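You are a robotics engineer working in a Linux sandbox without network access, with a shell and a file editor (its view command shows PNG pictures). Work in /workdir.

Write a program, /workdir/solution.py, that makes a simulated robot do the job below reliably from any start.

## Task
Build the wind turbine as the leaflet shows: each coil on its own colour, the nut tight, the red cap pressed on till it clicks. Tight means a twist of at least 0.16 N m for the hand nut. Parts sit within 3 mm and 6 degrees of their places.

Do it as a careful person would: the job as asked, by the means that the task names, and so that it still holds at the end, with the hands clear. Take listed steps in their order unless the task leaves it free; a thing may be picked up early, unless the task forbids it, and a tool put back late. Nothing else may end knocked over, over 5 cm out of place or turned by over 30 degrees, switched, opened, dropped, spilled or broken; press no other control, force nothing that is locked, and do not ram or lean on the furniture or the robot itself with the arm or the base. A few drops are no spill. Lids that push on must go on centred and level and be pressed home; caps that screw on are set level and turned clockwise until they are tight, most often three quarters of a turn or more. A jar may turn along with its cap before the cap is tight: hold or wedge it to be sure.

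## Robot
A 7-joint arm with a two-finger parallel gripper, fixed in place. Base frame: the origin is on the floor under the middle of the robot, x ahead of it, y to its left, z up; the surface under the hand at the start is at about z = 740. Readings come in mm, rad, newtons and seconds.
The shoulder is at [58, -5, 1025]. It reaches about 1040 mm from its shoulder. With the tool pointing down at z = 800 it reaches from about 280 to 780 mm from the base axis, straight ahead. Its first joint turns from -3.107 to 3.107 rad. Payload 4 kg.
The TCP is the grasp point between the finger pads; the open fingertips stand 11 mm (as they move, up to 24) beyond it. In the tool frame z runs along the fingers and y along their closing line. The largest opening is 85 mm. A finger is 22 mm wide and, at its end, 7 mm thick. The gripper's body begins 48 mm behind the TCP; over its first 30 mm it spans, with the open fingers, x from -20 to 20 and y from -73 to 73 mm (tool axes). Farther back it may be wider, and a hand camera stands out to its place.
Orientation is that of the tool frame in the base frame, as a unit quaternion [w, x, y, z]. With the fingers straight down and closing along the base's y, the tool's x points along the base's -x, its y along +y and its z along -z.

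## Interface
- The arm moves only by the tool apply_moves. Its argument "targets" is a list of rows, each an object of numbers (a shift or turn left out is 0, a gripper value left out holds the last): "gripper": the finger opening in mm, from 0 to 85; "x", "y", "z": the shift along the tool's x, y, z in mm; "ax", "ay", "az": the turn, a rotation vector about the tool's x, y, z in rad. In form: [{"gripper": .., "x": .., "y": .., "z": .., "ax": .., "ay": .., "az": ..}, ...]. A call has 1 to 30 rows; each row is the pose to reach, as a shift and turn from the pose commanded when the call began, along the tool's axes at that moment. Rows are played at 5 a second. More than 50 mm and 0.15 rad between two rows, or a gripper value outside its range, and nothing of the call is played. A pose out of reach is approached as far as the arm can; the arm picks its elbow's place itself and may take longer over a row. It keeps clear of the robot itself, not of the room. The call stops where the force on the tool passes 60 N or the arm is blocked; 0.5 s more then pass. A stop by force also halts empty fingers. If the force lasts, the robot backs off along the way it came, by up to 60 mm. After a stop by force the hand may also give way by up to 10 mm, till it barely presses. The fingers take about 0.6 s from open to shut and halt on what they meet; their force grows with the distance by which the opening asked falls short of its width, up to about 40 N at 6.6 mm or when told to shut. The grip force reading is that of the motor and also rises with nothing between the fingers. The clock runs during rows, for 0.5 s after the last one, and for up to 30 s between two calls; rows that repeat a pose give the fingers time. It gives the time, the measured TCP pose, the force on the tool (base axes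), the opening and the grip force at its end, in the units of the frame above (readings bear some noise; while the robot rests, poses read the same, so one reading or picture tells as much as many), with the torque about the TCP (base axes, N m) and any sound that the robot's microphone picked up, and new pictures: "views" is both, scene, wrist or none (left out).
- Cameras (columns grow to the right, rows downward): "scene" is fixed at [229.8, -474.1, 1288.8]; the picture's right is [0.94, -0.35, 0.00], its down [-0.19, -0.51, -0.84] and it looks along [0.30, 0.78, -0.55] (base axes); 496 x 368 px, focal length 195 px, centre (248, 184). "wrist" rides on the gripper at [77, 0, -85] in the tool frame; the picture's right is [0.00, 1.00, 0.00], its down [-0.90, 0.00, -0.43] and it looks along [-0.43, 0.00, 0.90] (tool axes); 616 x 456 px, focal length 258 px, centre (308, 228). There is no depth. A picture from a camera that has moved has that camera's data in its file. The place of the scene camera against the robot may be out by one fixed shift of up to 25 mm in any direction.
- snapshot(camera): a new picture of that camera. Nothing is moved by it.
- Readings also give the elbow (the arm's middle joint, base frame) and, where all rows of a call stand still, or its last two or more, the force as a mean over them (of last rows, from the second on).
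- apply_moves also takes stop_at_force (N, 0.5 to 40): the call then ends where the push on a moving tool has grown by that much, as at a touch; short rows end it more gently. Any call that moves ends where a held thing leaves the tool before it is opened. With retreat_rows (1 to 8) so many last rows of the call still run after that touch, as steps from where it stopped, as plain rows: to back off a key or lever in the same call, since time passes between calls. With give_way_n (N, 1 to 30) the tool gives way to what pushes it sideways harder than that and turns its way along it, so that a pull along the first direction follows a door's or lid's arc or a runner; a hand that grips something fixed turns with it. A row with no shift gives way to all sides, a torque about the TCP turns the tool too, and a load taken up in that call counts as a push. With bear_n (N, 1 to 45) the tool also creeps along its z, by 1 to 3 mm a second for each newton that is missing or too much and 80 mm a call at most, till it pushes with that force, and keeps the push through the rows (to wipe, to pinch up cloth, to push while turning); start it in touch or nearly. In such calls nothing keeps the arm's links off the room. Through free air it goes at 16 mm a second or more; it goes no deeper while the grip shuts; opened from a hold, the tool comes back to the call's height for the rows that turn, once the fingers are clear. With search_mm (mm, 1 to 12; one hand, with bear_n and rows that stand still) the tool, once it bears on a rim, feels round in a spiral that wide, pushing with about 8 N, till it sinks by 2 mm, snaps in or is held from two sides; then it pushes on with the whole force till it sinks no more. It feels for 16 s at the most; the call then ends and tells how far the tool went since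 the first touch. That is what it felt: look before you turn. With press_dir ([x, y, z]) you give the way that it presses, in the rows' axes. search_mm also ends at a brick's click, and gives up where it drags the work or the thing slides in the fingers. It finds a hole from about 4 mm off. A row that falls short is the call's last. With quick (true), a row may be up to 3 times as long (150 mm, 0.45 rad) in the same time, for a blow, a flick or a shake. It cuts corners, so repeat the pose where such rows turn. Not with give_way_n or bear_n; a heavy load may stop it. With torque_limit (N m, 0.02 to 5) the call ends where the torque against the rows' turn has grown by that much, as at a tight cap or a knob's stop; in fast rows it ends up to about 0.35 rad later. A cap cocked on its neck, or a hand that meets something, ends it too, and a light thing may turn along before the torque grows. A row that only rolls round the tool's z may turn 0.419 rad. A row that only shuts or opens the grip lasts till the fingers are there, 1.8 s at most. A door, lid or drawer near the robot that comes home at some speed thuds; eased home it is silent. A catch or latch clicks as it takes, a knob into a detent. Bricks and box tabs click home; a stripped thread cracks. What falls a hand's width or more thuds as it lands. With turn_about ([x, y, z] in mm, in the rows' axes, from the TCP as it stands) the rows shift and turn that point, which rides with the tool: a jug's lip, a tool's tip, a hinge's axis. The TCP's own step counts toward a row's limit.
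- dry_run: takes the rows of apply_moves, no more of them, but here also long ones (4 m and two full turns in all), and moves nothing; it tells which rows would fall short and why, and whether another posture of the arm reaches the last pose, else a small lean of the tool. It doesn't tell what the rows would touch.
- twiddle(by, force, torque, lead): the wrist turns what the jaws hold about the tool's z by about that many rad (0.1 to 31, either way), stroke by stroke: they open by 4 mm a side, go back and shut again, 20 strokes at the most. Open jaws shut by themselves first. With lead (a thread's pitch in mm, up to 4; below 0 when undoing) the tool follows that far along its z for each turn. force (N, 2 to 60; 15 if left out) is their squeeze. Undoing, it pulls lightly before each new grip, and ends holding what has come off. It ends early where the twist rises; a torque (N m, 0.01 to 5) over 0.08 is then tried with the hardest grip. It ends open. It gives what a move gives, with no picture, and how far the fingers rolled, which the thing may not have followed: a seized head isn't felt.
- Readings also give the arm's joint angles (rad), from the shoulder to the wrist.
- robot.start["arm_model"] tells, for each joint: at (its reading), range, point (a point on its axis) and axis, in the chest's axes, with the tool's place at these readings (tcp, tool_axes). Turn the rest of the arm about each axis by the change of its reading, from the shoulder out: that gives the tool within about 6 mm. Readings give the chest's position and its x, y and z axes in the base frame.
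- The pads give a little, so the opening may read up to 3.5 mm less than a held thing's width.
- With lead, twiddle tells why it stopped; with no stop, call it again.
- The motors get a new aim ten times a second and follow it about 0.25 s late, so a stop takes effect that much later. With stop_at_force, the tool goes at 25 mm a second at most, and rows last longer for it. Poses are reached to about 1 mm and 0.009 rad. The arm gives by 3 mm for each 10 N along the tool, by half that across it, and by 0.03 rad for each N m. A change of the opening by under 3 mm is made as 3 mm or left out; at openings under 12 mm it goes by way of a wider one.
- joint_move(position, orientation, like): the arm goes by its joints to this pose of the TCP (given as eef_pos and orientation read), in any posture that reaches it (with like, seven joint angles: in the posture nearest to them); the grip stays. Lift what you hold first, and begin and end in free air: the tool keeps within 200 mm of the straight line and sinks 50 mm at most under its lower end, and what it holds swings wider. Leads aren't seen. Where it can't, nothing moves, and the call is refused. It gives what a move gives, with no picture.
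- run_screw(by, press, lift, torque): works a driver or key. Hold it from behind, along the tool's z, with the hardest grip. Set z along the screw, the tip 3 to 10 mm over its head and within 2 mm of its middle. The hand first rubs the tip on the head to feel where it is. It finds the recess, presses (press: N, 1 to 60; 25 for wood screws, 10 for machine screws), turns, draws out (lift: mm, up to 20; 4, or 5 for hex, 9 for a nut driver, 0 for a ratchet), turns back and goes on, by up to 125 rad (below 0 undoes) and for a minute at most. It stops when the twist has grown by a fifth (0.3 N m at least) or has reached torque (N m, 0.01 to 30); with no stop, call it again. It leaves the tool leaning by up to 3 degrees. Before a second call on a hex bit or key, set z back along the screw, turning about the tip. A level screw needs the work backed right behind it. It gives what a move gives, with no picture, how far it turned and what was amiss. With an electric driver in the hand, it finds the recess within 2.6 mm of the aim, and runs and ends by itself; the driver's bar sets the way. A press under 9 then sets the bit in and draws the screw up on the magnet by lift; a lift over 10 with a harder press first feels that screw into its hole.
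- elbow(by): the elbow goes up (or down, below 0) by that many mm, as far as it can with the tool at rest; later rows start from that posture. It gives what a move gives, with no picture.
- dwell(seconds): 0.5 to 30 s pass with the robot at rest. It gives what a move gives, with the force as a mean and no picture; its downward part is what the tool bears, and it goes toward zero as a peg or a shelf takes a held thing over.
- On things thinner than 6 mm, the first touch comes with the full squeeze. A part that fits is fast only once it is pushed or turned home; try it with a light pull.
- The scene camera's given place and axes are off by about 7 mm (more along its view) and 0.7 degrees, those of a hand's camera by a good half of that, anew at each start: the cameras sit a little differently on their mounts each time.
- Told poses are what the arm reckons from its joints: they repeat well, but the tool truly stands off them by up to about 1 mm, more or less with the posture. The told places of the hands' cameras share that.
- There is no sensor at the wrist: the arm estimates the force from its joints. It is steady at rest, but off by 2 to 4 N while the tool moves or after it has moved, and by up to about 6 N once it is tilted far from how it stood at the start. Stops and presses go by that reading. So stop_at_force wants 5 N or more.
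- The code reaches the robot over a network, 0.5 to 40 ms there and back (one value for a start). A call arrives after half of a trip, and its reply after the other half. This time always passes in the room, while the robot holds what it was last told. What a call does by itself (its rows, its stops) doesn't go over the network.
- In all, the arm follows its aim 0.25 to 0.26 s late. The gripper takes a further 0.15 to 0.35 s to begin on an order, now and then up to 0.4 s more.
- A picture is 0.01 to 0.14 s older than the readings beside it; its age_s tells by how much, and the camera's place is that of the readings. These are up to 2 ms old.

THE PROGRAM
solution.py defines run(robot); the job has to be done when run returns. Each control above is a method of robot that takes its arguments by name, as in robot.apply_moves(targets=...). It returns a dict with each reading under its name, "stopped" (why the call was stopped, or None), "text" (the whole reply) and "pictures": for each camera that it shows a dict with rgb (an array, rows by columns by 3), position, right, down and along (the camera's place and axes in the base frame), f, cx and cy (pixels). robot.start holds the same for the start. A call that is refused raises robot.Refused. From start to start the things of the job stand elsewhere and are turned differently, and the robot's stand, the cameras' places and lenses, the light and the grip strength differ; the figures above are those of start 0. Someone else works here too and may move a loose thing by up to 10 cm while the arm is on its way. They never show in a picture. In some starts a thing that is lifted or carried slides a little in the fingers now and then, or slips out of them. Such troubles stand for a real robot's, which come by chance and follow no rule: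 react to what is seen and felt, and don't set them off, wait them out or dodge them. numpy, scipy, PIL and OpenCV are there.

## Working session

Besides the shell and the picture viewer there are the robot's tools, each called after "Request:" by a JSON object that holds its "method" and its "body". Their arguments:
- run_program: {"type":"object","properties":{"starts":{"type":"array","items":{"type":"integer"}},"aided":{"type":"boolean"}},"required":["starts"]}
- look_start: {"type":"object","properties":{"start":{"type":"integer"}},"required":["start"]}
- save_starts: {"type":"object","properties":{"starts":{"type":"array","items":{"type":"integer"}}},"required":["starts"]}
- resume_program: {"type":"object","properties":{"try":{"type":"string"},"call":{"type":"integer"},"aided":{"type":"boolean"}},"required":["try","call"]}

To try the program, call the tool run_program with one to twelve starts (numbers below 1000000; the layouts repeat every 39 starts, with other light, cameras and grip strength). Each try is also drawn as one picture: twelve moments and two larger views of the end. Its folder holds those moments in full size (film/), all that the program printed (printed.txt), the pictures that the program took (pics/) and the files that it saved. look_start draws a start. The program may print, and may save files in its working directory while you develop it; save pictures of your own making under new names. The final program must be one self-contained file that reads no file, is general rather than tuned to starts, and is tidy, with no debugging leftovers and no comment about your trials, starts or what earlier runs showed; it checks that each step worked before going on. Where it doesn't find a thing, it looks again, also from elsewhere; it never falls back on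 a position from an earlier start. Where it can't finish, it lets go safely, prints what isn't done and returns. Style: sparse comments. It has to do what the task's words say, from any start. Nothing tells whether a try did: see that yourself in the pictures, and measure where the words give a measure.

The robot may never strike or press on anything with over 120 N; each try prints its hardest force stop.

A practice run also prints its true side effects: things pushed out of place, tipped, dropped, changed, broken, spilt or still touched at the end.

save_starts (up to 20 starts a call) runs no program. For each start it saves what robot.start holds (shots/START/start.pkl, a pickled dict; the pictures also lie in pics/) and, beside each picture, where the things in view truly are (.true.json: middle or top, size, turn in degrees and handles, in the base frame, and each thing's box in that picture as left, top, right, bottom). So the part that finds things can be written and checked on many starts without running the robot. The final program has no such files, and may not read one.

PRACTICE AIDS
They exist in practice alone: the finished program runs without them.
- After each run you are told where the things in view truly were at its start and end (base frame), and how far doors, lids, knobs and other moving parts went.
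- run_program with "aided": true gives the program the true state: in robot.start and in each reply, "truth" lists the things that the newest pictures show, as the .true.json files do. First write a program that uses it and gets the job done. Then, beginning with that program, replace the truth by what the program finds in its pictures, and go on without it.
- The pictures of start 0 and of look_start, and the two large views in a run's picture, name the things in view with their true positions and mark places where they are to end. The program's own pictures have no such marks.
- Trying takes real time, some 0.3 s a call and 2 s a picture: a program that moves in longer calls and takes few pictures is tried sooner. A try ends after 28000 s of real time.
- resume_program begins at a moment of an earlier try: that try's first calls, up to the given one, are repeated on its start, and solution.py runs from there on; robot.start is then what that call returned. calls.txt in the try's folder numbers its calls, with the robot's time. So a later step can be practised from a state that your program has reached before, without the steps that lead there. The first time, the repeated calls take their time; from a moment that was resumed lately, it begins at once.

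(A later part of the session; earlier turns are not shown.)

```bash
cd /workdir; cat src/d_arm.py src/f_scout.py
```

```text
# ---------------------------------------------------------------- moving

GIVE = 0.3  # mm per newton along the tool


class Arm:
    """Moves the tool to poses in the base frame and keeps track of the commanded one."""

    def __init__(self, robot):
        self.robot, self.bias, self.heard = robot, np.eye(4), ""
        self.note(robot.start)
        self.aim = self.pose.copy()

    def note(self, reply):
        w, x, y, z = reply["orientation"]
        self.reply, self.opening = reply, reply["grip_width"]
        self.force = np.array(reply["ft_force"])
        self.heard += str(reply.get("heard") or "")
        if reply.get("heard"):  #dbg
            log("HEARD", reply["heard"])  #dbg
        self.pose = frame(reply["eef_pos"] + self.bias[:3, 3],
                          self.bias[:3, :3] @ Rotation.from_quat([x, y, z, w]).as_matrix())

    def settle(self, reply, aim=None):
        self.note(reply)
        short = bool(reply["stopped"]) or "out of reach" in reply["text"]
        if short:  #dbg
            log("SHORT", reply["stopped"] or reply["text"][-200:].replace("\n", " | "))  #dbg
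        if aim is None or short:
            self.aim = self.pose.copy()
        else:
            # The arm lands with some scatter round what was commanded, so small errors count only a little.
            error = np.r_[(self.pose - aim)[:3, 3], rotvec(self.pose[:3, :3] @ aim[:3, :3].T)]
            share = 1.0 if np.linalg.norm(error[:3]) > 2.5 else 0.15
            self.aim = nudged(aim, error * share * (np.linalg.norm(self.force) < 4.5))
        return not short

    def play(self, poses, opening=None, **options):
        """Runs through the poses, a row each; tells whether the last was reached."""
        for start in range(0, len(poses), 30):
            chunk, rows = poses[start:start + 30], []
            for pose in chunk:
                step = inv(self.aim) @ pose
                values = np.r_[step[:3, 3], rotvec(step[:3, :3])]
                rows.append(dict(zip(("x", "y", "z", "ax", "ay", "az"), values.tolist())))
                if opening is not None:
                    rows[-1]["gripper"] = float(opening)
            if not self.settle(self.robot.apply_moves(targets=rows, **options), chunk[-1]):
                return False
        return True

    def line(self, goal, step=25.0, rest=0, **options):
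        d, turn = goal[:3, 3] - self.aim[:3, 3], rotvec(goal[:3, :3] @ self.aim[:3, :3].T)
        n = int(max(np.linalg.norm(d) / step, np.linalg.norm(turn) / 0.12)) + 1
        poses = [frame(self.aim[:3, 3] + d * t, rot(turn * t) @ self.aim[:3, :3])
                 for t in np.arange(1, n + 1) / n]
        return self.play(poses + [goal] * rest, **options)

    def rise(self, by, **options):
        return self.line(raised(self.aim, by), **options)

    def grip(self, opening):
        self.play([self.aim] * 3, max(opening, 0))

    def bear(self, force, **options):
        """Presses straight down with a force, then eases off."""
        down = (-self.aim[2, :3]).tolist()
        self.settle(self.robot.apply_moves(targets=[{}] * 6, bear_n=force, press_dir=down, **options))
        log("   bear", force, options, self.pose[:3, 3], self.force, self.reply["text"].split("chest axes")[1][55:].replace("\n", " | "))  #dbg
        rest, self.aim = self.aim, raised(self.aim, -GIVE * max(self.force[2], 0))
        self.line(rest)

    def roll(self, by, opening, sink=0.0, **options):
        """Sets the grip, then turns about the tool's z; tells how far, and whether all the way."""
        start, before = raised(self.aim, -sink), to_state(self.aim)[3]
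        n = int(abs(by) / 0.41) + 1
        done = self.play([self.aim] + [start @ flat([0, 0, 0], by * k / n) for k in range(not sink, n + 1)],
                         opening, **options)
        log("   roll", round(by, 2), done, round(before - to_state(self.pose)[3], 2), self.pose[:3, 3], self.force, self.reply["wrist_torque"], self.opening)  #dbg
        return before - to_state(self.pose)[3], done

    def elbow_up(self, goal):
        """Goes to a pose by the joints, in the posture that the planning assumes."""
        x, y, z, w = Rotation.from_matrix(goal[:3, :3]).as_quat().tolist()
        like = posture(goal[:3, 3], goal[:3, :3])[0].tolist()
        self.settle(self.robot.joint_move(position=goal[:3, 3].tolist(), orientation=[w, x, y, z], like=like))

    def mind_elbow(self):
        if self.reply["elbow"][2] < posture(self.aim[:3, 3], self.aim[:3, :3])[2][2] - 14:
            self.note(self.robot.elbow(by=200))

    def picture(self):
        self.note(self.robot.apply_moves(targets=[{}], views="wrist"))
        return self.reply["pictures"]["wrist"]

    def adopt(self, tool):
        """Learns the readings' offset from a picture's data, which do not have it."""
        log("   pic", pose_error(tool, self.aim), "q", np.round(self.reply["joint angles"], 1), "F", self.force)  #dbg
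        error = 0.3 * np.r_[(tool - self.pose)[:3, 3], rotvec(tool[:3, :3] @ self.pose[:3, :3].T)]
        self.bias, self.aim, self.pose = nudged(self.bias, error), nudged(self.aim, error), tool.copy()
# ---------------------------------------------------------------- getting about and looking

TABLE = 740.0
# Rounds of pictures over the table: the hand's x values, y values, height, yaw and lean.
OVERVIEWS = (((366, 586), (-300, -50, 200, 450), 300, 0, -25),
             ((400, 620), (-380, -150, 80, 310, 520), 290, 0, -20),
             ((390, 500, 640), (-330, -110, 110, 330, 500), 295, 0, -32))


class Scout:
    """Keeps the bench's picture of the table true."""

    def __init__(self, robot):
        self.arm, self.bench = Arm(robot), Bench(TABLE)
        self.mount, self.gains = np.zeros(6), np.ones(3)
        self.held = self.in_hand = None
        self.calibrated, self.stale, self.doubted, self.rounds = False, True, [], 0

    def travel(self, goal, opening=None):
        self.arm.mind_elbow()
        spheres = hand_spheres(round(max(opening or 0, self.arm.opening)))
        if self.held:
            hull = self.held.shape.spheres()
            spheres = np.vstack([spheres, np.c_[carry(self.in_hand, hull[:, :3]), hull[:, 3]]])
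        poses = self.bench.route(self.arm.aim, goal, spheres, self.bench.besides(self.held))
        log("travel", len(poses), "rows to", to_state(goal) / [1, DEG, 1, DEG, DEG])  #dbg
        if not self.arm.play(poses, opening):
            raise Trouble(self.arm.reply["stopped"] or "the arm fell short on its way")

    def picture(self):
        picture = self.arm.picture()
        view = View(picture, self.arm.opening, self.mount, self.gains)
        self.arm.adopt(view.tool)
        if self.held:
            self.held.pose = view.tool @ self.in_hand
        keep(self, view, picture)  #dbg
        return view

    def look(self):
        """Takes a picture, and notes if something in it is no longer where it was."""
        view, bench = self.picture(), self.bench
        for thing in bench.loose() + [bench.plate()]:
            if thing is self.held or gap(thing.at, view.eye) > 300 or any(gap(thing.at, p) < 5 for p in self.doubted):
                continue
            match = view.match(thing.shape, thing.pose, bench.besides(thing), 3)
            if match.visible >= 25 and match.weight.sum() < 0.25 * match.visible:
                log("DOUBT", thing.kind, thing.at, match.visible, match.weight.sum())  #dbg
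                self.doubted.append(thing.at)
                self.stale = True
        return view

    def overview(self):
        columns, rows, height, yaw, lean = OVERVIEWS[self.rounds % len(OVERVIEWS)]
        self.rounds += 1
        views = []
        for k, x in enumerate(columns):
            for y in rows[::-1] if k % 2 else rows:
                tool = frame([x, y, self.bench.table + height], attitude(yaw * DEG, lean * DEG))
                if self.bench.clearance(tool[None], hand_spheres(85), self.bench.things)[0] > 12:
                    self.travel(tool, 85)
                    views.append(self.picture())
        return views

    def viewpoint(self, points, yaw, lean):
        """A free pose with the given attitude that shows the points from near by."""
        centre, ticks = points.mean(0), np.arange(-200, 201, 25)
        places = np.array([(x, y, z) for x in ticks for y in ticks for z in (105, 135, 170)]) + centre
        tools = np.tile(frame(centre, attitude(yaw + azimuth(centre), lean)), (len(places), 1, 1))
        tools[:, :3, 3] = places
        lenses = tools @ LENS
        local = (points - lenses[:, None, :3, 3]) @ lenses[:, :3, :3]
        u, v = np.moveaxis(local[..., :2] / local[..., 2:].clip(1), -1, 0)
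        score = ((abs(u) < 1.05) & (v > -0.8) & (v < 0.15)).mean(1) - np.linalg.norm(local, axis=-1).mean(1) / 400
        best = tools[np.argsort(-score)[:150]]
        free = self.bench.clearance(best, hand_spheres(85), self.bench.things) > 22
        free &= lowest(best, hand_spheres(85)) > self.bench.table + CRUISE
        free &= posture(best[:, :3, 3], best[:, :3, :3])[1] > 0.12
        return best[free][0] if free.any() else None

    def close_views(self, points, attitudes):
        views = []
        for yaw, lean in attitudes:
            tool = self.viewpoint(points, yaw * DEG, lean * DEG)
            if tool is not None:
                self.travel(tool, 85)
                views.append(self.picture())
        return views

    def unfold(self):
        arm = self.arm
        arm.rise(TABLE + 340 - arm.aim[2, 3])
        arm.line(frame(SHOULDER + polar(370, azimuth(arm.aim[:3, 3]), 85), arm.aim[:3, :3]))
        arm.elbow_up(frame([400, -200, TABLE + 360], attitude(0, 0)))

    def learn_camera(self, views):
        """Finds the base, and from its coloured seats how the camera sits and how high the table is."""
        bench = self.bench
        gains = white_balance(views, TABLE)
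        self.gains = self.gains * gains
        for view in views:
            view.tint(gains)
        chart = Chart(views, TABLE)
        bench.things = chart.find({"base": 1}, [], least=0.2)
        if not bench.things:
            raise Trouble("the base was not found")
        base = bench.things[0]
        base.built = True
        near = chart.best_views(base.at, 5)
        self.adjust(views, near, 0.0)
        chart = Chart(views, TABLE)
        bench.things += chart.find({k: 1 for k in KIT if k.endswith("disc")}, bench.things)
        bench.set_clutter(*chart.clutter(bench.things))
        if chart.stub_behind(base):
            base.pose = base.pose @ flat([0, 0, 0], np.pi)
        near += self.close_views(carry(base.pose, polar(75, np.arange(12) * 30 * DEG, BASE_TOP)),
                                 ((0, -25), (90, 0), (140, 30), (150, 0), (-90, 0), (-140, 30)))
        self.adjust(views + near, near, 1.0)
        bench.table, self.calibrated = base.at[2], True

    def adjust(self, views, near, height_freedom):
        base = self.bench.things[0]
        mount, base.pose, error = calibrate(near, base.pose, self.mount, height_freedom)
        log("calibrated", mount, base.at, yaw_of(base.pose) / DEG, error, len(near))  #dbg
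        if error > 0.8:
            raise Trouble("the pictures of the base do not agree")
        self.mount = mount
        for view in views:
            view.remount(mount)

    def survey(self):
        """Looks over the whole table and lists the loose parts afresh."""
        bench, views = self.bench, self.overview()
        if self.calibrated:
            self.find_stack(views)
        else:
            self.learn_camera(views)
        stack = bench.stack()
        chart = Chart(views, bench.table, stack[1:])
        bench.things = stack + chart.find(bench.missing(stack), stack)
        bench.set_clutter(*chart.clutter(bench.things))
        self.stale = False
        log("SURVEY missing", {k: n for k, n in bench.missing(bench.things).items() if n})  #dbg
        for t in bench.loose():  #dbg
            log("   found", t.kind, t.at, round(yaw_of(t.pose) / DEG, 1), round(getattr(t, "merit", 0), 2))  #dbg
        return views

    def find_stack(self, views):
        plate = self.bench.plate()
        near = Chart(views, plate.at[2]).best_views(plate.at)
        for span, step in ((0, 1), (8, 1.5), (110, 2.5)):
            if self.track(near, span, step):
                return
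        raise Trouble("the base was not found again")

    def track(self, views, span=0, step=1.0):
        """Updates where the stack stands, from its top plate; None if too little of that is in view."""
        plate = self.bench.plate()
        others, guess = self.bench.besides(plate), plate.pose
        if span:
            guess = search(views, plate.shape, guess, others if span < 20 else (), span, 10 * DEG, step)
        fit = refine(views, plate.shape, guess, others if span < 20 else (), (2, 2, 1, 0, 0, 0.05))
        log("   track", plate.kind, pose_error(fit.pose, plate.pose), round(fit.quality, 2), fit.count)  #dbg
        if fit.count < 25:
            return None
        if fit.quality > 0.45:
            self.bench.move_stack(fit.pose @ inv(plate.pose))
        return fit.quality > 0.45

    def sight(self, part, views, span):
        """Updates where a loose part stands."""
        others = self.bench.besides(part)
        guess = search(views, part.shape, part.pose, others, span, 4 * DEG if part.shape.period else 0)
        fit = refine(views, part.shape, guess, others, reaches=(2, 1.5))
        log("   sight", part.kind, pose_error(fit.pose, part.pose), round(fit.quality, 2), fit.count)  #dbg
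        if fit.quality < 0.45:
            raise Trouble(f"the {part.kind} is not where it was")
        part.pose = fit.pose

    def seated(self, seat, views, part=None):
        """Whether the pictures show a part in its seat."""
        fit = refine(views, SHAPES[seat.kind], seat.pose, self.bench.besides(part), (2, 2, 1, 0, 0, 0.05))
        log("   placed", seat.kind, pose_error(fit.pose, seat.pose), round(fit.quality, 2), fit.count)  #dbg
        return fit.quality > 0.35 and np.linalg.norm(fit.pose[:3, 3] - seat.pose[:3, 3]) < 2.8
```

```bash
cd /workdir; cat src/g_build.py src/z_debug.py
```

```text
# ---------------------------------------------------------------- building

PITCH, SWING, TIGHT = 1.25, 155 * DEG, 0.25
# How far over its seat a part may come to rest before it is screwed or pressed home.
STANDOFF = {"nut": 11.0, "cap": 5.0}
# Tries at a seat: a small turn, and whether to feel round for the hole.
TRIES = ((0, False), (0, False), (0, True), (2, True), (-2, True))


class Builder(Scout):
    def __init__(self, robot):
        super().__init__(robot)
        self.grasp, self.faults = None, []

    def holding(self):
        return -3.5 < self.arm.opening - self.grasp.width < 2.5

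    def pick(self, plan):
        arm, (part, grasp, tool, _) = self.arm, plan
        part.pose = tool @ inv(grasp.hold)
        self.travel(raised(tool, CRUISE), grasp.opening)
        views = [self.look()]
        if self.stale:
            raise Trouble("something has been moved")
        self.sight(part, views, 6)
        arm.line(raised(part.pose @ grasp.hold, 30), rest=1, step=15)
        self.sight(part, views + [self.look()], 1)
        if not arm.line(part.pose @ grasp.hold, 4, stop_at_force=8):
            arm.rise(CRUISE)
            raise Trouble(f"the fingers met something beside the {part.kind}")
        self.grasp = grasp
        arm.grip(grasp.width - 8)
        log("   grip", arm.opening, arm.reply["grip_force"], arm.force)  #dbg
        if not self.holding():
            arm.grip(grasp.opening)
            arm.rise(CRUISE)
            raise Trouble(f"the {part.kind} is not between the fingers")
        self.held, self.in_hand = part, inv(grasp.hold)
        view = self.picture()
        fit = refine([view], part.shape, part.pose, self.bench.besides(part), (1, 1, 0.5, 0, 0, 0.05))
        log("   taken", pose_error(inv(view.tool) @ fit.pose, self.in_hand), round(fit.quality, 2), fit.count)  #dbg
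        if fit.quality > 0.45:
            self.in_hand = inv(view.tool) @ fit.pose
        if not arm.rise(CRUISE, step=18):
            raise Trouble(f"the {part.kind} did not come up")

    def check_hold(self, view):
        """Makes sure that the part is still held, and measures it anew if it has slid."""
        part = self.held
        if not self.holding():
            raise Trouble(f"the {part.kind} slipped out")
        axes, freedom = rot(UP * heading(view.tool)[0]), (1.5, 0.5, 1.5, 0.01, 0.04, 0.02)
        guess = search([view], part.shape, part.pose, (), 8, 12 * DEG, axes=axes[:, [2, 0, 1]])
        kept, slid = (refine([view], part.shape, pose, (), freedom, axes=axes) for pose in (part.pose, guess))
        fit = slid if slid.quality > kept.quality + 0.15 else kept
        change = inv(part.pose) @ fit.pose
        moved = max(np.linalg.norm(change[:3, 3]), 30 * np.linalg.norm(rotvec(change[:3, :3])))
        log("   hold", pose_error(inv(view.tool) @ fit.pose, self.in_hand), round(kept.quality, 2), round(slid.quality, 2), fit.count, self.arm.opening, "SLID" * int(moved > 1 and fit.quality > 0.5))  #dbg
        if moved > 1 and fit.quality > 0.5:
            part.pose, self.in_hand = fit.pose, inv(view.tool) @ fit.pose

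    def goal(self, seat):
        return seat.pose @ inv(self.in_hand)

    def standoff(self, seat):
        """How far the held part's foot is over its seat."""
        pose = self.arm.pose @ self.in_hand
        return pose[2, 3] - seat.pose[2, 3] + 25 * max(tilt_of(pose) - DEG, 0)

    def line_up(self, seat):
        """Measures the part in the hand, and the stack below it."""
        arm, view = self.arm, self.look()
        self.check_hold(view)
        if not seat.parent:
            return
        if tilt_of(self.grasp.hold @ self.in_hand) > 4 * DEG:
            raise Trouble(f"the {seat.kind} has tilted in the fingers")
        found = self.track([view])
        if found is None and self.standoff(seat) > self.bench.entry_height(seat) - 3:
            arm.line(shifted(arm.aim, polar(50, heading(arm.aim)[0])), rest=1)
            view = self.look()
            found = self.track([view])
            arm.line(raised(self.goal(seat), self.bench.entry_height(seat)))
        if found is False and not self.track([view], 8):
            raise Trouble("the base has been moved")

    def insert(self, seat):
        """Lowers the held part into a seat, trying again where it meets a rim."""
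        arm, entry, limit = self.arm, self.bench.entry_height(seat), STANDOFF.get(seat.kind, 1.6)
        height = entry - 6
        for turn, feel in TRIES:
            self.line_up(seat)
            checkpoint(self, "over the seat of " + seat.kind)  #dbg
            goal = seat.pose @ flat([0, 0, 0], turn * DEG) @ inv(self.in_hand)
            goal = shifted(goal, INJECT(seat, turn, feel))  #dbg
            arm.line(raised(goal, height))
            arm.line(raised(goal, -0.5), 2.5 if height < 50 else 4, stop_at_force=8)
            if feel and self.standoff(seat) > limit:
                arm.bear(8, search_mm=3.5)
                arm.line(raised(arm.aim, -self.standoff(seat) - 0.5), 3, stop_at_force=8)
            log("   down", round(self.standoff(seat), 2), arm.force, pose_error(arm.pose, goal))  #dbg
            self.check_hold(self.picture())
            if self.standoff(seat) < limit:
                return
            height = min(self.standoff(seat) + 6, entry - 6)
            arm.rise(height + 6 - self.standoff(seat), step=5)
        raise Trouble(f"the {seat.kind} did not go down")

    def place(self, seat):
        arm, part, entry = self.arm, self.held, self.bench.entry_height(seat)
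        self.travel(raised(self.goal(seat), entry))
        try:
            self.insert(seat)
        except Trouble:
            arm.rise(max(entry - self.standoff(seat), 0), step=5, stop_at_force=25)
            raise
        if seat.parent and part.kind == "nut":
            self.screw(self.standoff(seat))
        if seat.parent and part.kind == "cap":
            self.press()
        arm.grip(self.grasp.width + 8)
        part.pose, self.held = seat.pose, None
        arm.line(backed(arm.aim) if seat.on_shaft else raised(arm.aim, 50), 15)
        if not self.seated(seat, [self.look()], part):
            self.bench.things.remove(part)
            raise Trouble(f"the {part.kind} is not in its place")
        if seat.parent:
            self.bench.add_to_stack(part)

    def screw(self, left):
        """Runs the nut down in long strokes, then tightens it."""
        arm, width = self.arm, self.grasp.width
        for _ in range(14):
            by = to_state(arm.aim)[3] + SWING
            angle, done = arm.roll(by, width - 8, PITCH * by / (2 * np.pi), torque_limit=TIGHT)
            left -= PITCH * angle / (2 * np.pi)
            log("   left", left)  #dbg
            if left < (-1.0 if done else 2.5):
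                break
            if not done:
                left -= PITCH * arm.roll(-0.6, width - 8)[0] / (2 * np.pi)
            arm.roll(to_state(arm.aim)[3] - SWING, width + 9)
        checkpoint(self, "run down")  #dbg
        for _ in range(3):
            arm.settle(arm.robot.twiddle(by=4, lead=PITCH, torque=TIGHT, force=20))
            log(arm.reply["text"].split("chest axes")[1][55:].replace("\n", " | "), arm.reply["wrist_torque"])  #dbg
            if "rose to the torque" in (arm.reply["stopped"] or ""):
                return
        self.faults.append("the nut may not be tight")

    def press(self):
        """Presses the cap home, with the fingertips on its top if the grip alone does not do it."""
        arm = self.arm
        if "snap" not in arm.heard:
            arm.bear(18)
        if "snap" not in arm.heard:
            arm.grip(self.grasp.width + 8)
            arm.rise(32, step=10)
            arm.grip(0)
            arm.line(raised(arm.aim, -22), 2.5, stop_at_force=8)
            arm.bear(45)
            arm.rise(8)
        if "snap" not in arm.heard:
            self.faults.append("the cap was not heard to click")

    def pull_base(self, tool, shift):
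        """Draws the base nearer by its shaft, since the nut and the cap need the hand upright over it."""
        arm, bench = self.arm, self.bench
        log("PULL", shift)  #dbg
        before = bench.things[0].at
        self.travel(backed(tool), 30)
        if not self.track([self.look()], 3) or self.stale:
            raise Trouble("something has been moved")
        tool = shifted(tool, bench.things[0].at - before)
        if arm.line(tool, 5, stop_at_force=8):
            arm.grip(0)
            arm.line(shifted(tool, shift + UP), 4, stop_at_force=30)
            log("   pulled", arm.opening, arm.force, arm.reply["wrist_torque"])  #dbg
            bench.move_stack(frame((arm.pose - tool)[:3, 3] * [1, 1, 0]))
            arm.rise(-1)
            arm.grip(30)
        arm.line(backed(arm.aim), 15)
        if not self.track([self.picture()], 6):
            raise Trouble("the base is not where it was drawn to")

    def advance(self, seats):
        plan, self.arm.heard = self.bench.next_plan(seats), ""
        if isinstance(plan, Pull):
            self.pull_base(*plan)
        else:
            self.pick(plan)
            self.place(plan.seat)

    def free_hand(self):
        """Sets a part that is still held down on the table."""
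        if self.held and self.holding():
            seats, tools, costs = self.bench.rate_places(
                self.bench.free_seats(self.held), inv(self.in_hand), self.grasp, self.held)
            costs += 0.1 * rows_between(to_state(self.arm.aim), to_state(tools))
            if not np.isfinite(costs.min()):
                raise Trouble(f"there is no room to set the {self.held.kind} down")
            self.place(seats[costs.argmin()])
        elif self.held:
            self.bench.things.remove(self.held)
            self.held = None

    def take_stock(self):
        """Surveys the table, and looks in the open seats for parts that are not on it."""
        bench, views = self.bench, self.survey()
        for seat in bench.open_seats():
            if bench.missing(bench.things)[seat.kind] and self.seated(seat, Chart(views, 0).best_views(seat.pose[:3, 3])):
                bench.add_to_stack(Thing(seat.kind, seat.pose))

    def build(self):
        """Works through the leaflet; gives up after several rounds in a row that add no part."""
        bench, setbacks, best = self.bench, 0, 0
        if resumed(self):  #dbg
            bench, self.unfold = self.bench, lambda: None  #dbg
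        self.unfold()
        while setbacks < 9:
            try:
                self.free_hand()
                if self.stale:
                    self.take_stock()
                seats = bench.open_seats()
                if not seats:
                    return
                checkpoint(self, "before " + seats[0].kind)  #dbg
                if seats[0].kind == STOP_AT: return  #dbg
                self.advance(seats)
            except (Trouble, self.arm.robot.Refused) as trouble:
                log("TROUBLE", trouble)  #dbg
                self.stale, last = True, trouble
            setbacks, best = (0, len(bench.stack())) if len(bench.stack()) > best else (setbacks + 1, best)
        self.faults.append(f"stopped, since {last}" if self.stale else "stopped without headway")

    def finish(self):
        """Lets go, and takes the hand clear of everything."""
        try:
            self.free_hand()
            self.travel(frame([380, 0, self.bench.table + 330], attitude(0, 0)))
        except (Trouble, self.arm.robot.Refused) as trouble:
            self.faults.append(f"the hand is not parked, since {trouble}")


def run(robot):
    builder = Builder(robot)
    builder.build()
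    builder.finish()
    left = [f"{n} x {kind}" for kind, n in builder.bench.missing(builder.bench.stack()).items() if n]
    if left:
        builder.faults.append("not built in: " + ", ".join(left))
    print("Not done: " + "; ".join(builder.faults) if builder.faults else "The turbine is built.")


# ---- development tail
import glob, os, pickle, time
from PIL import Image
np.set_printoptions(suppress=True, precision=2, linewidth=220)
_T0 = time.time()
_CALLS = [0, 0.0]
STOP_AT = None
INJECT = lambda seat, turn, feel: np.zeros(3)


def log(*a):
    with open("log.txt", "a") as f:
        print(f"[{_CALLS[0]} {_CALLS[1]:.0f}s {time.time() - _T0:.0f}r]", *a, file=f)


def pose_error(a, b):
    return np.r_[a[:3, 3] - b[:3, 3], rotvec(a[:3, :3] @ b[:3, :3].T) / DEG].round(2).tolist()


class Spy:
    def __init__(self, robot):
        self._r, self.start, self.last = robot, robot.start, robot.start

    def __getattr__(self, name):
        f = getattr(self._r, name)
        if not callable(f) or isinstance(f, type):
            return f

        def call(**k):
            _CALLS[0] += 1
            r = self.last = f(**k)
            _CALLS[1] = r.get("clock", _CALLS[1])
            with open("replies.txt", "a") as o:
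                print(_CALLS[0], name, {a: (len(b) if a == "targets" else b) for a, b in k.items()}, r["text"].replace("\n", " | "), file=o)
            return r
        return call


def dump(b):
    T = b.bench.things
    return dict(things=[(t.kind, t.pose.copy(), t.built) for t in T], table=b.bench.table, clutter=None if b.bench.clutter is None else b.bench.clutter.data.astype(np.float32),
                bare=None if b.bench.bare is None else np.packbits(b.bench.bare), mount=b.mount, gains=b.gains, aim=b.arm.aim, bias=b.arm.bias, calls=_CALLS[0],
                held=None if b.held is None else (T.index(b.held), b.in_hand, tuple(b.grasp)))


def restore(b, d):
    b.bench = Bench(d["table"])
    for k, p, built in d["things"]:
        t = Thing(k, p); t.built = built; b.bench.things.append(t)
    b.bench.clutter = cKDTree(d["clutter"]); b.bench.bare = np.unpackbits(d["bare"]).reshape(CELLS) > 0
    b.mount, b.gains, b.calibrated, b.stale = d["mount"], d["gains"], True, False
    b.arm.aim, b.arm.bias = d["aim"], d["bias"]
    if d["held"]:
        b.held, b.in_hand, b.grasp = b.bench.things[d["held"][0]], d["held"][1], Grasp(*d["held"][2])


def _key(r):
    return "/workdir/states/%.1f_%.0f_%.0f_%.0f.pkl" % (r["clock"], *r["eef_pos"])


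def checkpoint(b, what):
    log("CHECKPOINT", what)
    pickle.dump(dump(b), open(_key(b.arm.robot.last), "wb"))
    if not os.path.exists("first.pkl"):
        pickle.dump(dump(b), open("first.pkl", "wb"))


def keep(b, view, picture):
    d = dict(picture={k: v for k, v in picture.items() if k != "rgb"}, opening=view.opening, mount=b.mount, gains=b.gains,
             things=[(t.kind, t.pose.copy(), t.built) for t in b.bench.things], truth=b.arm.reply.get("truth"),
             held=None if b.held is None else (b.bench.things.index(b.held), b.in_hand),
             png=cv2.imencode(".png", picture["rgb"])[1])
    pickle.dump(d, open("view%04d.pkl" % _CALLS[0], "wb"))


def resumed(b):
    r = b.arm.robot.start
    if r["clock"] < 1:
        return False
    files = glob.glob("/workdir/states/*.pkl")
    f = min(files, key=lambda f: np.abs(np.array(list(map(float, os.path.basename(f)[:-4].split("_")))) - [r["clock"], *r["eef_pos"]]).sum())
    d = pickle.load(open(f, "rb"))
    restore(b, d); _CALLS[0] = d["calls"]
    log("resumed from", f, r["clock"], r["eef_pos"])
    return True


_run = run


def run(robot):
    try:
        _run(Spy(robot))
    except BaseException:
        import traceback
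        log(traceback.format_exc())
        raise
    finally:
        import resource
        log("rss MB", resource.getrusage(resource.RUSAGE_SELF).ru_maxrss // 1024, "cpu", round(time.process_time()))
```

```bash
cd /workdir; for s in 5 6 9 14 8 12; do echo == $s; grep -E "TROUBLE|SHORT|DOUBT|SLID|HEARD|SURVEY|PULL|rss" runs/017_start$s/log.txt | cut -c1-260 | head -30; done
```

```text
== 5
[36 98s 256r] SURVEY missing {}
[94 234s 528r] SHORT stopped in row 5: the held thing left the tool; the commanded pose is now the measured one
[94 234s 528r] TROUBLE the blue coil did not come up
[112 262s 597r] SURVEY missing {}
[142 335s 762r]    hold [1.13, -0.02, 1.74, -0.01, 0.98, -0.0] 0.69 0.73 44 34.8 SLID
[153 353s 802r] SHORT stopped in row 5: the held thing left the tool; the commanded pose is now the measured one
[153 353s 802r] TROUBLE the red coil did not come up
[185 404s 916r] SURVEY missing {}
[227 516s 1227r] SHORT stopped in row 4: the held thing left the tool; the commanded pose is now the measured one
[227 516s 1227r] TROUBLE the magnet disc did not come up
[244 547s 1299r] SURVEY missing {}
[253 590s 1373r] SHORT stopped in row 5: the held thing left the tool; the commanded pose is now the measured one
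[253 590s 1373r] TROUBLE the magnet disc did not come up
[273 623s 1457r] SURVEY missing {}
[354 824s 2056r]    hold [3.04, 0.03, 2.86, 0.66, -1.23, 1.26] 0.16 0.89 143 26.1 SLID
[389 890s 2395r]    hold [-0.27, -0.0, 9.85, -0.01, -0.44, 0.4] 0.37 0.81 77 6.1 SLID
[406 923s 2521r]    hold [-0.93, -0.2, 10.66, -0.41, -2.59, -0.22] 0.45 0.61 59 8.4 SLID
[412 930s 2541r] TROUBLE the scoop is not in its place
[443 978s 2662r] SURVEY missing {}
[522 1147s 3361r]    hold [-2.64, -0.03, 4.41, 0.0, 4.25, 0.01] 0.63 0.94 37 31.3 SLID
[523 1148s 3363r] TROUBLE the nut has tilted in the fingers
[531 1160s 3398r] TROUBLE the nut is not in its place
[548 1188s 3456r] SURVEY missing {}
[560 1217s 3520r]    hold [0.11, -0.01, 0.8, 0.0, 8.95, -0.06] 0.64 0.91 32 30.4 SLID
[561 1218s 3523r] TROUBLE the nut has tilted in the fingers
[588 1262s 3631r] SURVEY missing {}
[598 1290s 3689r]    hold [-2.1, -0.06, 0.98, -0.0, 5.0, -0.01] 0.56 0.88 34 31.3 SLID
[599 1291s 3692r] TROUBLE the nut has tilted in the fingers
[631 1343s 3803r] SHORT  shoulder); short by 18.0 mm and 0.0 rad) | joints allow a turn about the tool's z of: [4.712, -1.396] | chest position: [-0.1, 0.0, 1024.7] | chest axes: [[1.0, 0.0, 0.0], [0.0, 1.0, 0.0], [0.0, 0.0, 1.0]]
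[631 1343s 3803r] TROUBLE the arm fell short on its way
== 6
[34 85s 215r] SURVEY missing {}
[34 85s 215r] PULL [-29.97  -1.44  -0.  ]
[322 662s 2055r] SHORT stopped in row 6: the force on the tool changed by as much as was asked; the commanded pose now lies on the row's line, as far along as the tool got
[327 669s 2165r] SHORT stopped in row 10: the force on the tool changed by as much as was asked; the commanded pose now lies on the row's line, as far along as the tool got
[332 676s 2343r] SHORT stopped in row 7: the force on the tool changed by as much as was asked; the commanded pose now lies on the row's line, as far along as the tool got
[333 680s 2469r] SHORT stopped in row 6: it sank and bears again, or is held from two sides; the commanded pose is now the measured one
[336 682s 2526r]    hold [0.43, -0.07, -0.41, 0.34, 2.66, 0.06] 0.54 0.76 131 25.2 SLID
[366 742s 2746r]    hold [-0.91, 0.08, 0.94, 0.02, 7.32, 0.0] 0.4 0.63 42 22.0 SLID
[367 743s 2749r] TROUBLE the bush has tilted in the fingers
[394 786s 2853r] SURVEY missing {}
[404 814s 2916r]    hold [-0.87, 0.02, 1.19, -0.0, 7.31, -0.01] 0.35 0.58 40 21.2 SLID
[405 815s 2919r] TROUBLE the bush has tilted in the fingers
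[437 866s 3028r] SHORT der); short by 20.0 mm and 0.0 rad) | joints allow a turn about the tool's z of: [4.712, -1.396] | chest position: [0.1, 0.1, 1024.8] | chest axes: [[1.0, 0.0, 0.0], [0.0, 1.0, 0.0001], [0.0, -0.0001, 1.0]]
[437 866s 3028r] TROUBLE the arm fell short on its way
[439 868s 3032r] SHORT shoulder); short by 21.0 mm and 0.017 rad) | joints allow a turn about the tool's z of: [4.712, -1.396] | chest position: [0.1, 0.1, 1024.8] | chest axes: [[1.0, 0.0, 0.0], [0.0, 1.0, 0.0], [0.0, 0.0, 1.0]]
[439 868s 3032r] TROUBLE the arm fell short on its way
[441 869s 3035r] SHORT shoulder); short by 28.0 mm and 0.035 rad) | joints allow a turn about the tool's z of: [4.712, -1.396] | chest position: [0.1, 0.1, 1024.8] | chest axes: [[1.0, 0.0, 0.0], [0.0, 1.0, 0.0], [0.0, 0.0, 1.0]]
[441 869s 3035r] TROUBLE the arm fell short on its way
[443 871s 3037r] SHORT shoulder); short by 31.0 mm and 0.017 rad) | joints allow a turn about the tool's z of: [4.712, -1.396] | chest position: [0.1, 0.1, 1024.8] | chest axes: [[1.0, 0.0, 0.0], [0.0, 1.0, 0.0], [0.0, 0.0, 1.0]]
[443 871s 3037r] TROUBLE the arm fell short on its way
[445 872s 3040r] SHORT shoulder); short by 24.0 mm and 0.017 rad) | joints allow a turn about the tool's z of: [4.712, -1.396] | chest position: [0.1, 0.1, 1024.8] | chest axes: [[1.0, 0.0, 0.0], [0.0, 1.0, 0.0], [0.0, 0.0, 1.0]]
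[445 872s 3040r] TROUBLE the arm fell short on its way
[447 874s 3044r] SHORT shoulder); short by 33.0 mm and 0.052 rad) | joints allow a turn about the tool's z of: [4.712, -1.396] | chest position: [0.1, 0.1, 1024.8] | chest axes: [[1.0, 0.0, 0.0], [0.0, 1.0, 0.0], [0.0, 0.0, 1.0]]
[447 874s 3044r] TROUBLE the arm fell short on its way
[449 876s 3047r] SHORT shoulder); short by 28.0 mm and 0.017 rad) | joints allow a turn about the tool's z of: [4.712, -1.396] | chest position: [0.1, 0.1, 1024.8] | chest axes: [[1.0, 0.0, 0.0], [0.0, 1.0, 0.0], [0.0, 0.0, 1.0]]
[449 876s 3047r] TROUBLE the arm fell short on its way
[451 879s 3052r] rss MB 275 cpu 128
== 9
[34 93s 218r] SURVEY missing {}
[76 196s 412r] SHORT stopped in row 6: the held thing left the tool; the commanded pose is now the measured one
[76 196s 412r] TROUBLE stopped in row 6: the held thing left the tool; the commanded pose is now the measured one
[95 229s 487r] SURVEY missing {'blue coil': 1}
[111 276s 576r] TROUBLE no blue coil was found
[135 314s 640r] SHORT  shoulder); short by 19.0 mm and 0.0 rad) | joints allow a turn about the tool's z of: [4.712, -1.396] | chest position: [0.1, -0.0, 1024.7] | chest axes: [[1.0, 0.0, 0.0], [0.0, 1.0, 0.0], [0.0, 0.0, 1.0]]
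[135 314s 640r] TROUBLE the arm fell short on its way
[137 316s 643r] SHORT houlder); short by 28.0 mm and 0.035 rad) | joints allow a turn about the tool's z of: [4.712, -1.396] | chest position: [0.1, -0.0, 1024.7] | chest axes: [[1.0, 0.0, 0.0], [0.0, 1.0, 0.0], [0.0, 0.0, 1.0]]
[137 316s 643r] TROUBLE the arm fell short on its way
[139 317s 645r] SHORT houlder); short by 29.0 mm and 0.035 rad) | joints allow a turn about the tool's z of: [4.712, -1.396] | chest position: [0.1, -0.0, 1024.7] | chest axes: [[1.0, 0.0, 0.0], [0.0, 1.0, 0.0], [0.0, 0.0, 1.0]]
[139 317s 645r] TROUBLE the arm fell short on its way
[141 319s 647r] SHORT houlder); short by 32.0 mm and 0.017 rad) | joints allow a turn about the tool's z of: [4.712, -1.396] | chest position: [0.1, -0.0, 1024.7] | chest axes: [[1.0, 0.0, 0.0], [0.0, 1.0, 0.0], [0.0, 0.0, 1.0]]
[141 319s 647r] TROUBLE the arm fell short on its way
[143 320s 649r] SHORT houlder); short by 27.0 mm and 0.035 rad) | joints allow a turn about the tool's z of: [4.712, -1.396] | chest position: [0.1, -0.0, 1024.7] | chest axes: [[1.0, 0.0, 0.0], [0.0, 1.0, 0.0], [0.0, 0.0, 1.0]]
[143 320s 649r] TROUBLE the arm fell short on its way
[145 322s 651r] SHORT houlder); short by 29.0 mm and 0.052 rad) | joints allow a turn about the tool's z of: [4.712, -1.396] | chest position: [0.1, -0.0, 1024.7] | chest axes: [[1.0, 0.0, 0.0], [0.0, 1.0, 0.0], [0.0, 0.0, 1.0]]
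[145 322s 651r] TROUBLE the arm fell short on its way
[147 323s 653r] SHORT houlder); short by 31.0 mm and 0.017 rad) | joints allow a turn about the tool's z of: [4.712, -1.396] | chest position: [0.1, -0.0, 1024.7] | chest axes: [[1.0, 0.0, 0.0], [0.0, 1.0, 0.0], [0.0, 0.0, 1.0]]
[147 323s 653r] TROUBLE the arm fell short on its way
[149 325s 655r] SHORT houlder); short by 26.0 mm and 0.035 rad) | joints allow a turn about the tool's z of: [4.712, -1.396] | chest position: [0.1, -0.0, 1024.7] | chest axes: [[1.0, 0.0, 0.0], [0.0, 1.0, 0.0], [0.0, 0.0, 1.0]]
[149 325s 655r] TROUBLE the arm fell short on its way
[151 328s 659r] rss MB 275 cpu 83
== 14
[35 92s 237r] SURVEY missing {}
[40 125s 288r] DOUBT yellow coil [452.7  182.76 739.27] 55 0.0
[44 132s 298r] TROUBLE the yellow coil is not between the fingers
[64 165s 373r] SURVEY missing {}
[328 680s 2057r] SHORT stopped in row 12: the force on the tool changed by as much as was asked; the commanded pose now lies on the row's line, as far along as the tool got
[333 686s 2222r] SHORT stopped in row 6: the force on the tool changed by as much as was asked; the commanded pose now lies on the row's line, as far along as the tool got
[338 692s 2445r] SHORT stopped in row 7: the force on the tool changed by as much as was asked; the commanded pose now lies on the row's line, as far along as the tool got
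[372 773s 3455r]    hold [-2.86, 0.03, 6.02, 0.01, 6.67, -0.01] 0.56 0.92 25 22.0 SLID
[378 781s 3479r] TROUBLE there is no way to bring a bush to its place
[402 825s 3556r] SHORT shoulder); short by 20.0 mm and 0.0 rad) | joints allow a turn about the tool's z of: [4.712, -1.396] | chest position: [-0.0, -0.0, 1024.9] | chest axes: [[1.0, 0.0, 0.0], [0.0, 1.0, 0.0], [0.0, 0.0, 1.0]]
[402 825s 3556r] TROUBLE the arm fell short on its way
[404 826s 3559r] SHORT oulder); short by 26.0 mm and 0.017 rad) | joints allow a turn about the tool's z of: [4.712, -1.396] | chest position: [-0.0, -0.0, 1024.9] | chest axes: [[1.0, 0.0, 0.0], [0.0, 1.0, 0.0], [0.0, 0.0, 1.0]]
[404 826s 3559r] TROUBLE the arm fell short on its way
[406 828s 3562r] SHORT oulder); short by 29.0 mm and 0.035 rad) | joints allow a turn about the tool's z of: [4.712, -1.396] | chest position: [-0.0, -0.0, 1024.9] | chest axes: [[1.0, 0.0, 0.0], [0.0, 1.0, 0.0], [0.0, 0.0, 1.0]]
[406 828s 3562r] TROUBLE the arm fell short on its way
[408 830s 3565r] SHORT oulder); short by 29.0 mm and 0.017 rad) | joints allow a turn about the tool's z of: [4.712, -1.396] | chest position: [-0.0, -0.0, 1024.9] | chest axes: [[1.0, 0.0, 0.0], [0.0, 1.0, 0.0], [0.0, 0.0, 1.0]]
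[408 830s 3565r] TROUBLE the arm fell short on its way
[410 831s 3568r] SHORT oulder); short by 26.0 mm and 0.017 rad) | joints allow a turn about the tool's z of: [4.712, -1.396] | chest position: [-0.0, -0.0, 1024.9] | chest axes: [[1.0, 0.0, 0.0], [0.0, 1.0, 0.0], [0.0, 0.0, 1.0]]
[410 831s 3568r] TROUBLE the arm fell short on its way
[412 833s 3570r] SHORT oulder); short by 35.0 mm and 0.052 rad) | joints allow a turn about the tool's z of: [4.712, -1.396] | chest position: [-0.0, -0.0, 1024.9] | chest axes: [[1.0, 0.0, 0.0], [0.0, 1.0, 0.0], [0.0, 0.0, 1.0]]
[412 833s 3570r] TROUBLE the arm fell short on its way
[414 835s 3573r] SHORT oulder); short by 30.0 mm and 0.017 rad) | joints allow a turn about the tool's z of: [4.712, -1.396] | chest position: [-0.0, -0.0, 1024.9] | chest axes: [[1.0, 0.0, 0.0], [0.0, 1.0, 0.0], [0.0, 0.0, 1.0]]
[414 835s 3573r] TROUBLE the arm fell short on its way
[416 838s 3579r] rss MB 287 cpu 142
== 8
[35 90s 232r] SURVEY missing {}
[63 162s 379r] SHORT stopped in row 8: the force on the tool changed by as much as was asked; the commanded pose now lies on the row's line, as far along as the tool got
[127 282s 662r]    hold [-2.43, -0.03, 2.22, -0.03, -6.75, 0.0] 0.62 0.78 42 22.0 SLID
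[133 290s 679r] PULL [-57.73 -16.36  -0.  ]
[146 316s 777r] DOUBT red coil [460.32 314.88 740.67] 55 0.0
[150 322s 788r] TROUBLE the red coil is not between the fingers
[169 356s 866r] SURVEY missing {}
[410 834s 2758r]    hold [-0.13, 0.05, 0.94, -0.0, 9.52, -0.02] 0.57 0.85 34 31.2 SLID
[411 835s 2760r] TROUBLE the nut has tilted in the fingers
[450 895s 2903r] SURVEY missing {}
[461 932s 2971r]    hold [0.33, 0.13, 1.21, 0.01, 0.74, 0.0] 0.67 0.71 33 30.8 SLID
[463 936s 3039r] SHORT stopped in row 13: the force on the tool changed by as much as was asked; the commanded pose now lies on the row's line, as far along as the tool got
[479 1037s 4569r] SHORT stopped in row 14: the torque grew by the amount asked; the commanded pose is now the measured one
[480 1049s 4707r] SHORT the twist at the wrist rose to the torque asked for
[495 1073s 4786r] SHORT stopped in row 6: the force on the tool changed by as much as was asked; the commanded pose now lies on the row's line, as far along as the tool got
[496 1073s 4800r]    hold [5.08, 0.02, -6.98, -0.0, 6.65, 0.01] 0.57 0.78 18 22.0 SLID
[499 1076s 4808r] TROUBLE the cap has tilted in the fingers
[503 1084s 4834r] SHORT stopped in row 8: the force on the tool changed by as much as was asked; the commanded pose now lies on the row's line, as far along as the tool got
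[504 1084s 4836r]    hold [-5.37, 0.04, 8.79, 0.02, -6.85, -0.05] 0.56 0.94 19 22.0 SLID
[507 1088s 4845r] TROUBLE the cap is not in its place
[524 1120s 4906r] SURVEY missing {}
[543 1156s 5109r] SHORT stopped in row 8: the force on the tool changed by as much as was asked; the commanded pose now lies on the row's line, as far along as the tool got
[544 1158s 5150r] HEARD snap
[550 1166s 5214r] rss MB 342 cpu 165
== 12
[34 88s 208r] SURVEY missing {}
[343 701s 2155r]    hold [0.01, -0.03, 1.31, 0.0, 1.0, -0.0] 0.64 0.64 32 30.4 SLID
[345 703s 2183r] SHORT stopped in row 6: the force on the tool changed by as much as was asked; the commanded pose now lies on the row's line, as far along as the tool got
[350 708s 2240r] SHORT stopped in row 5: the force on the tool changed by as much as was asked; the commanded pose now lies on the row's line, as far along as the tool got
[355 714s 2297r] SHORT stopped in row 5: the force on the tool changed by as much as was asked; the commanded pose now lies on the row's line, as far along as the tool got
[356 720s 2448r] SHORT stopped in row 6: it sank and bears again, or is held from two sides; the commanded pose is now the measured one
[358 722s 2502r] SHORT stopped in row 3: the force on the tool changed by as much as was asked; the commanded pose now lies on the row's line, as far along as the tool got
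[368 782s 3471r] SHORT stopped in row 11: the torque grew by the amount asked; the commanded pose is now the measured one
[375 819s 4050r] SHORT stopped in row 13: the torque grew by the amount asked; the commanded pose is now the measured one
[376 830s 4230r] SHORT the twist at the wrist rose to the torque asked for
[415 889s 4514r] SHORT stopped in row 6: the force on the tool changed by as much as was asked; the commanded pose now lies on the row's line, as far along as the tool got
[416 891s 4546r] HEARD snap
[422 900s 4600r] rss MB 275 cpu 117
```

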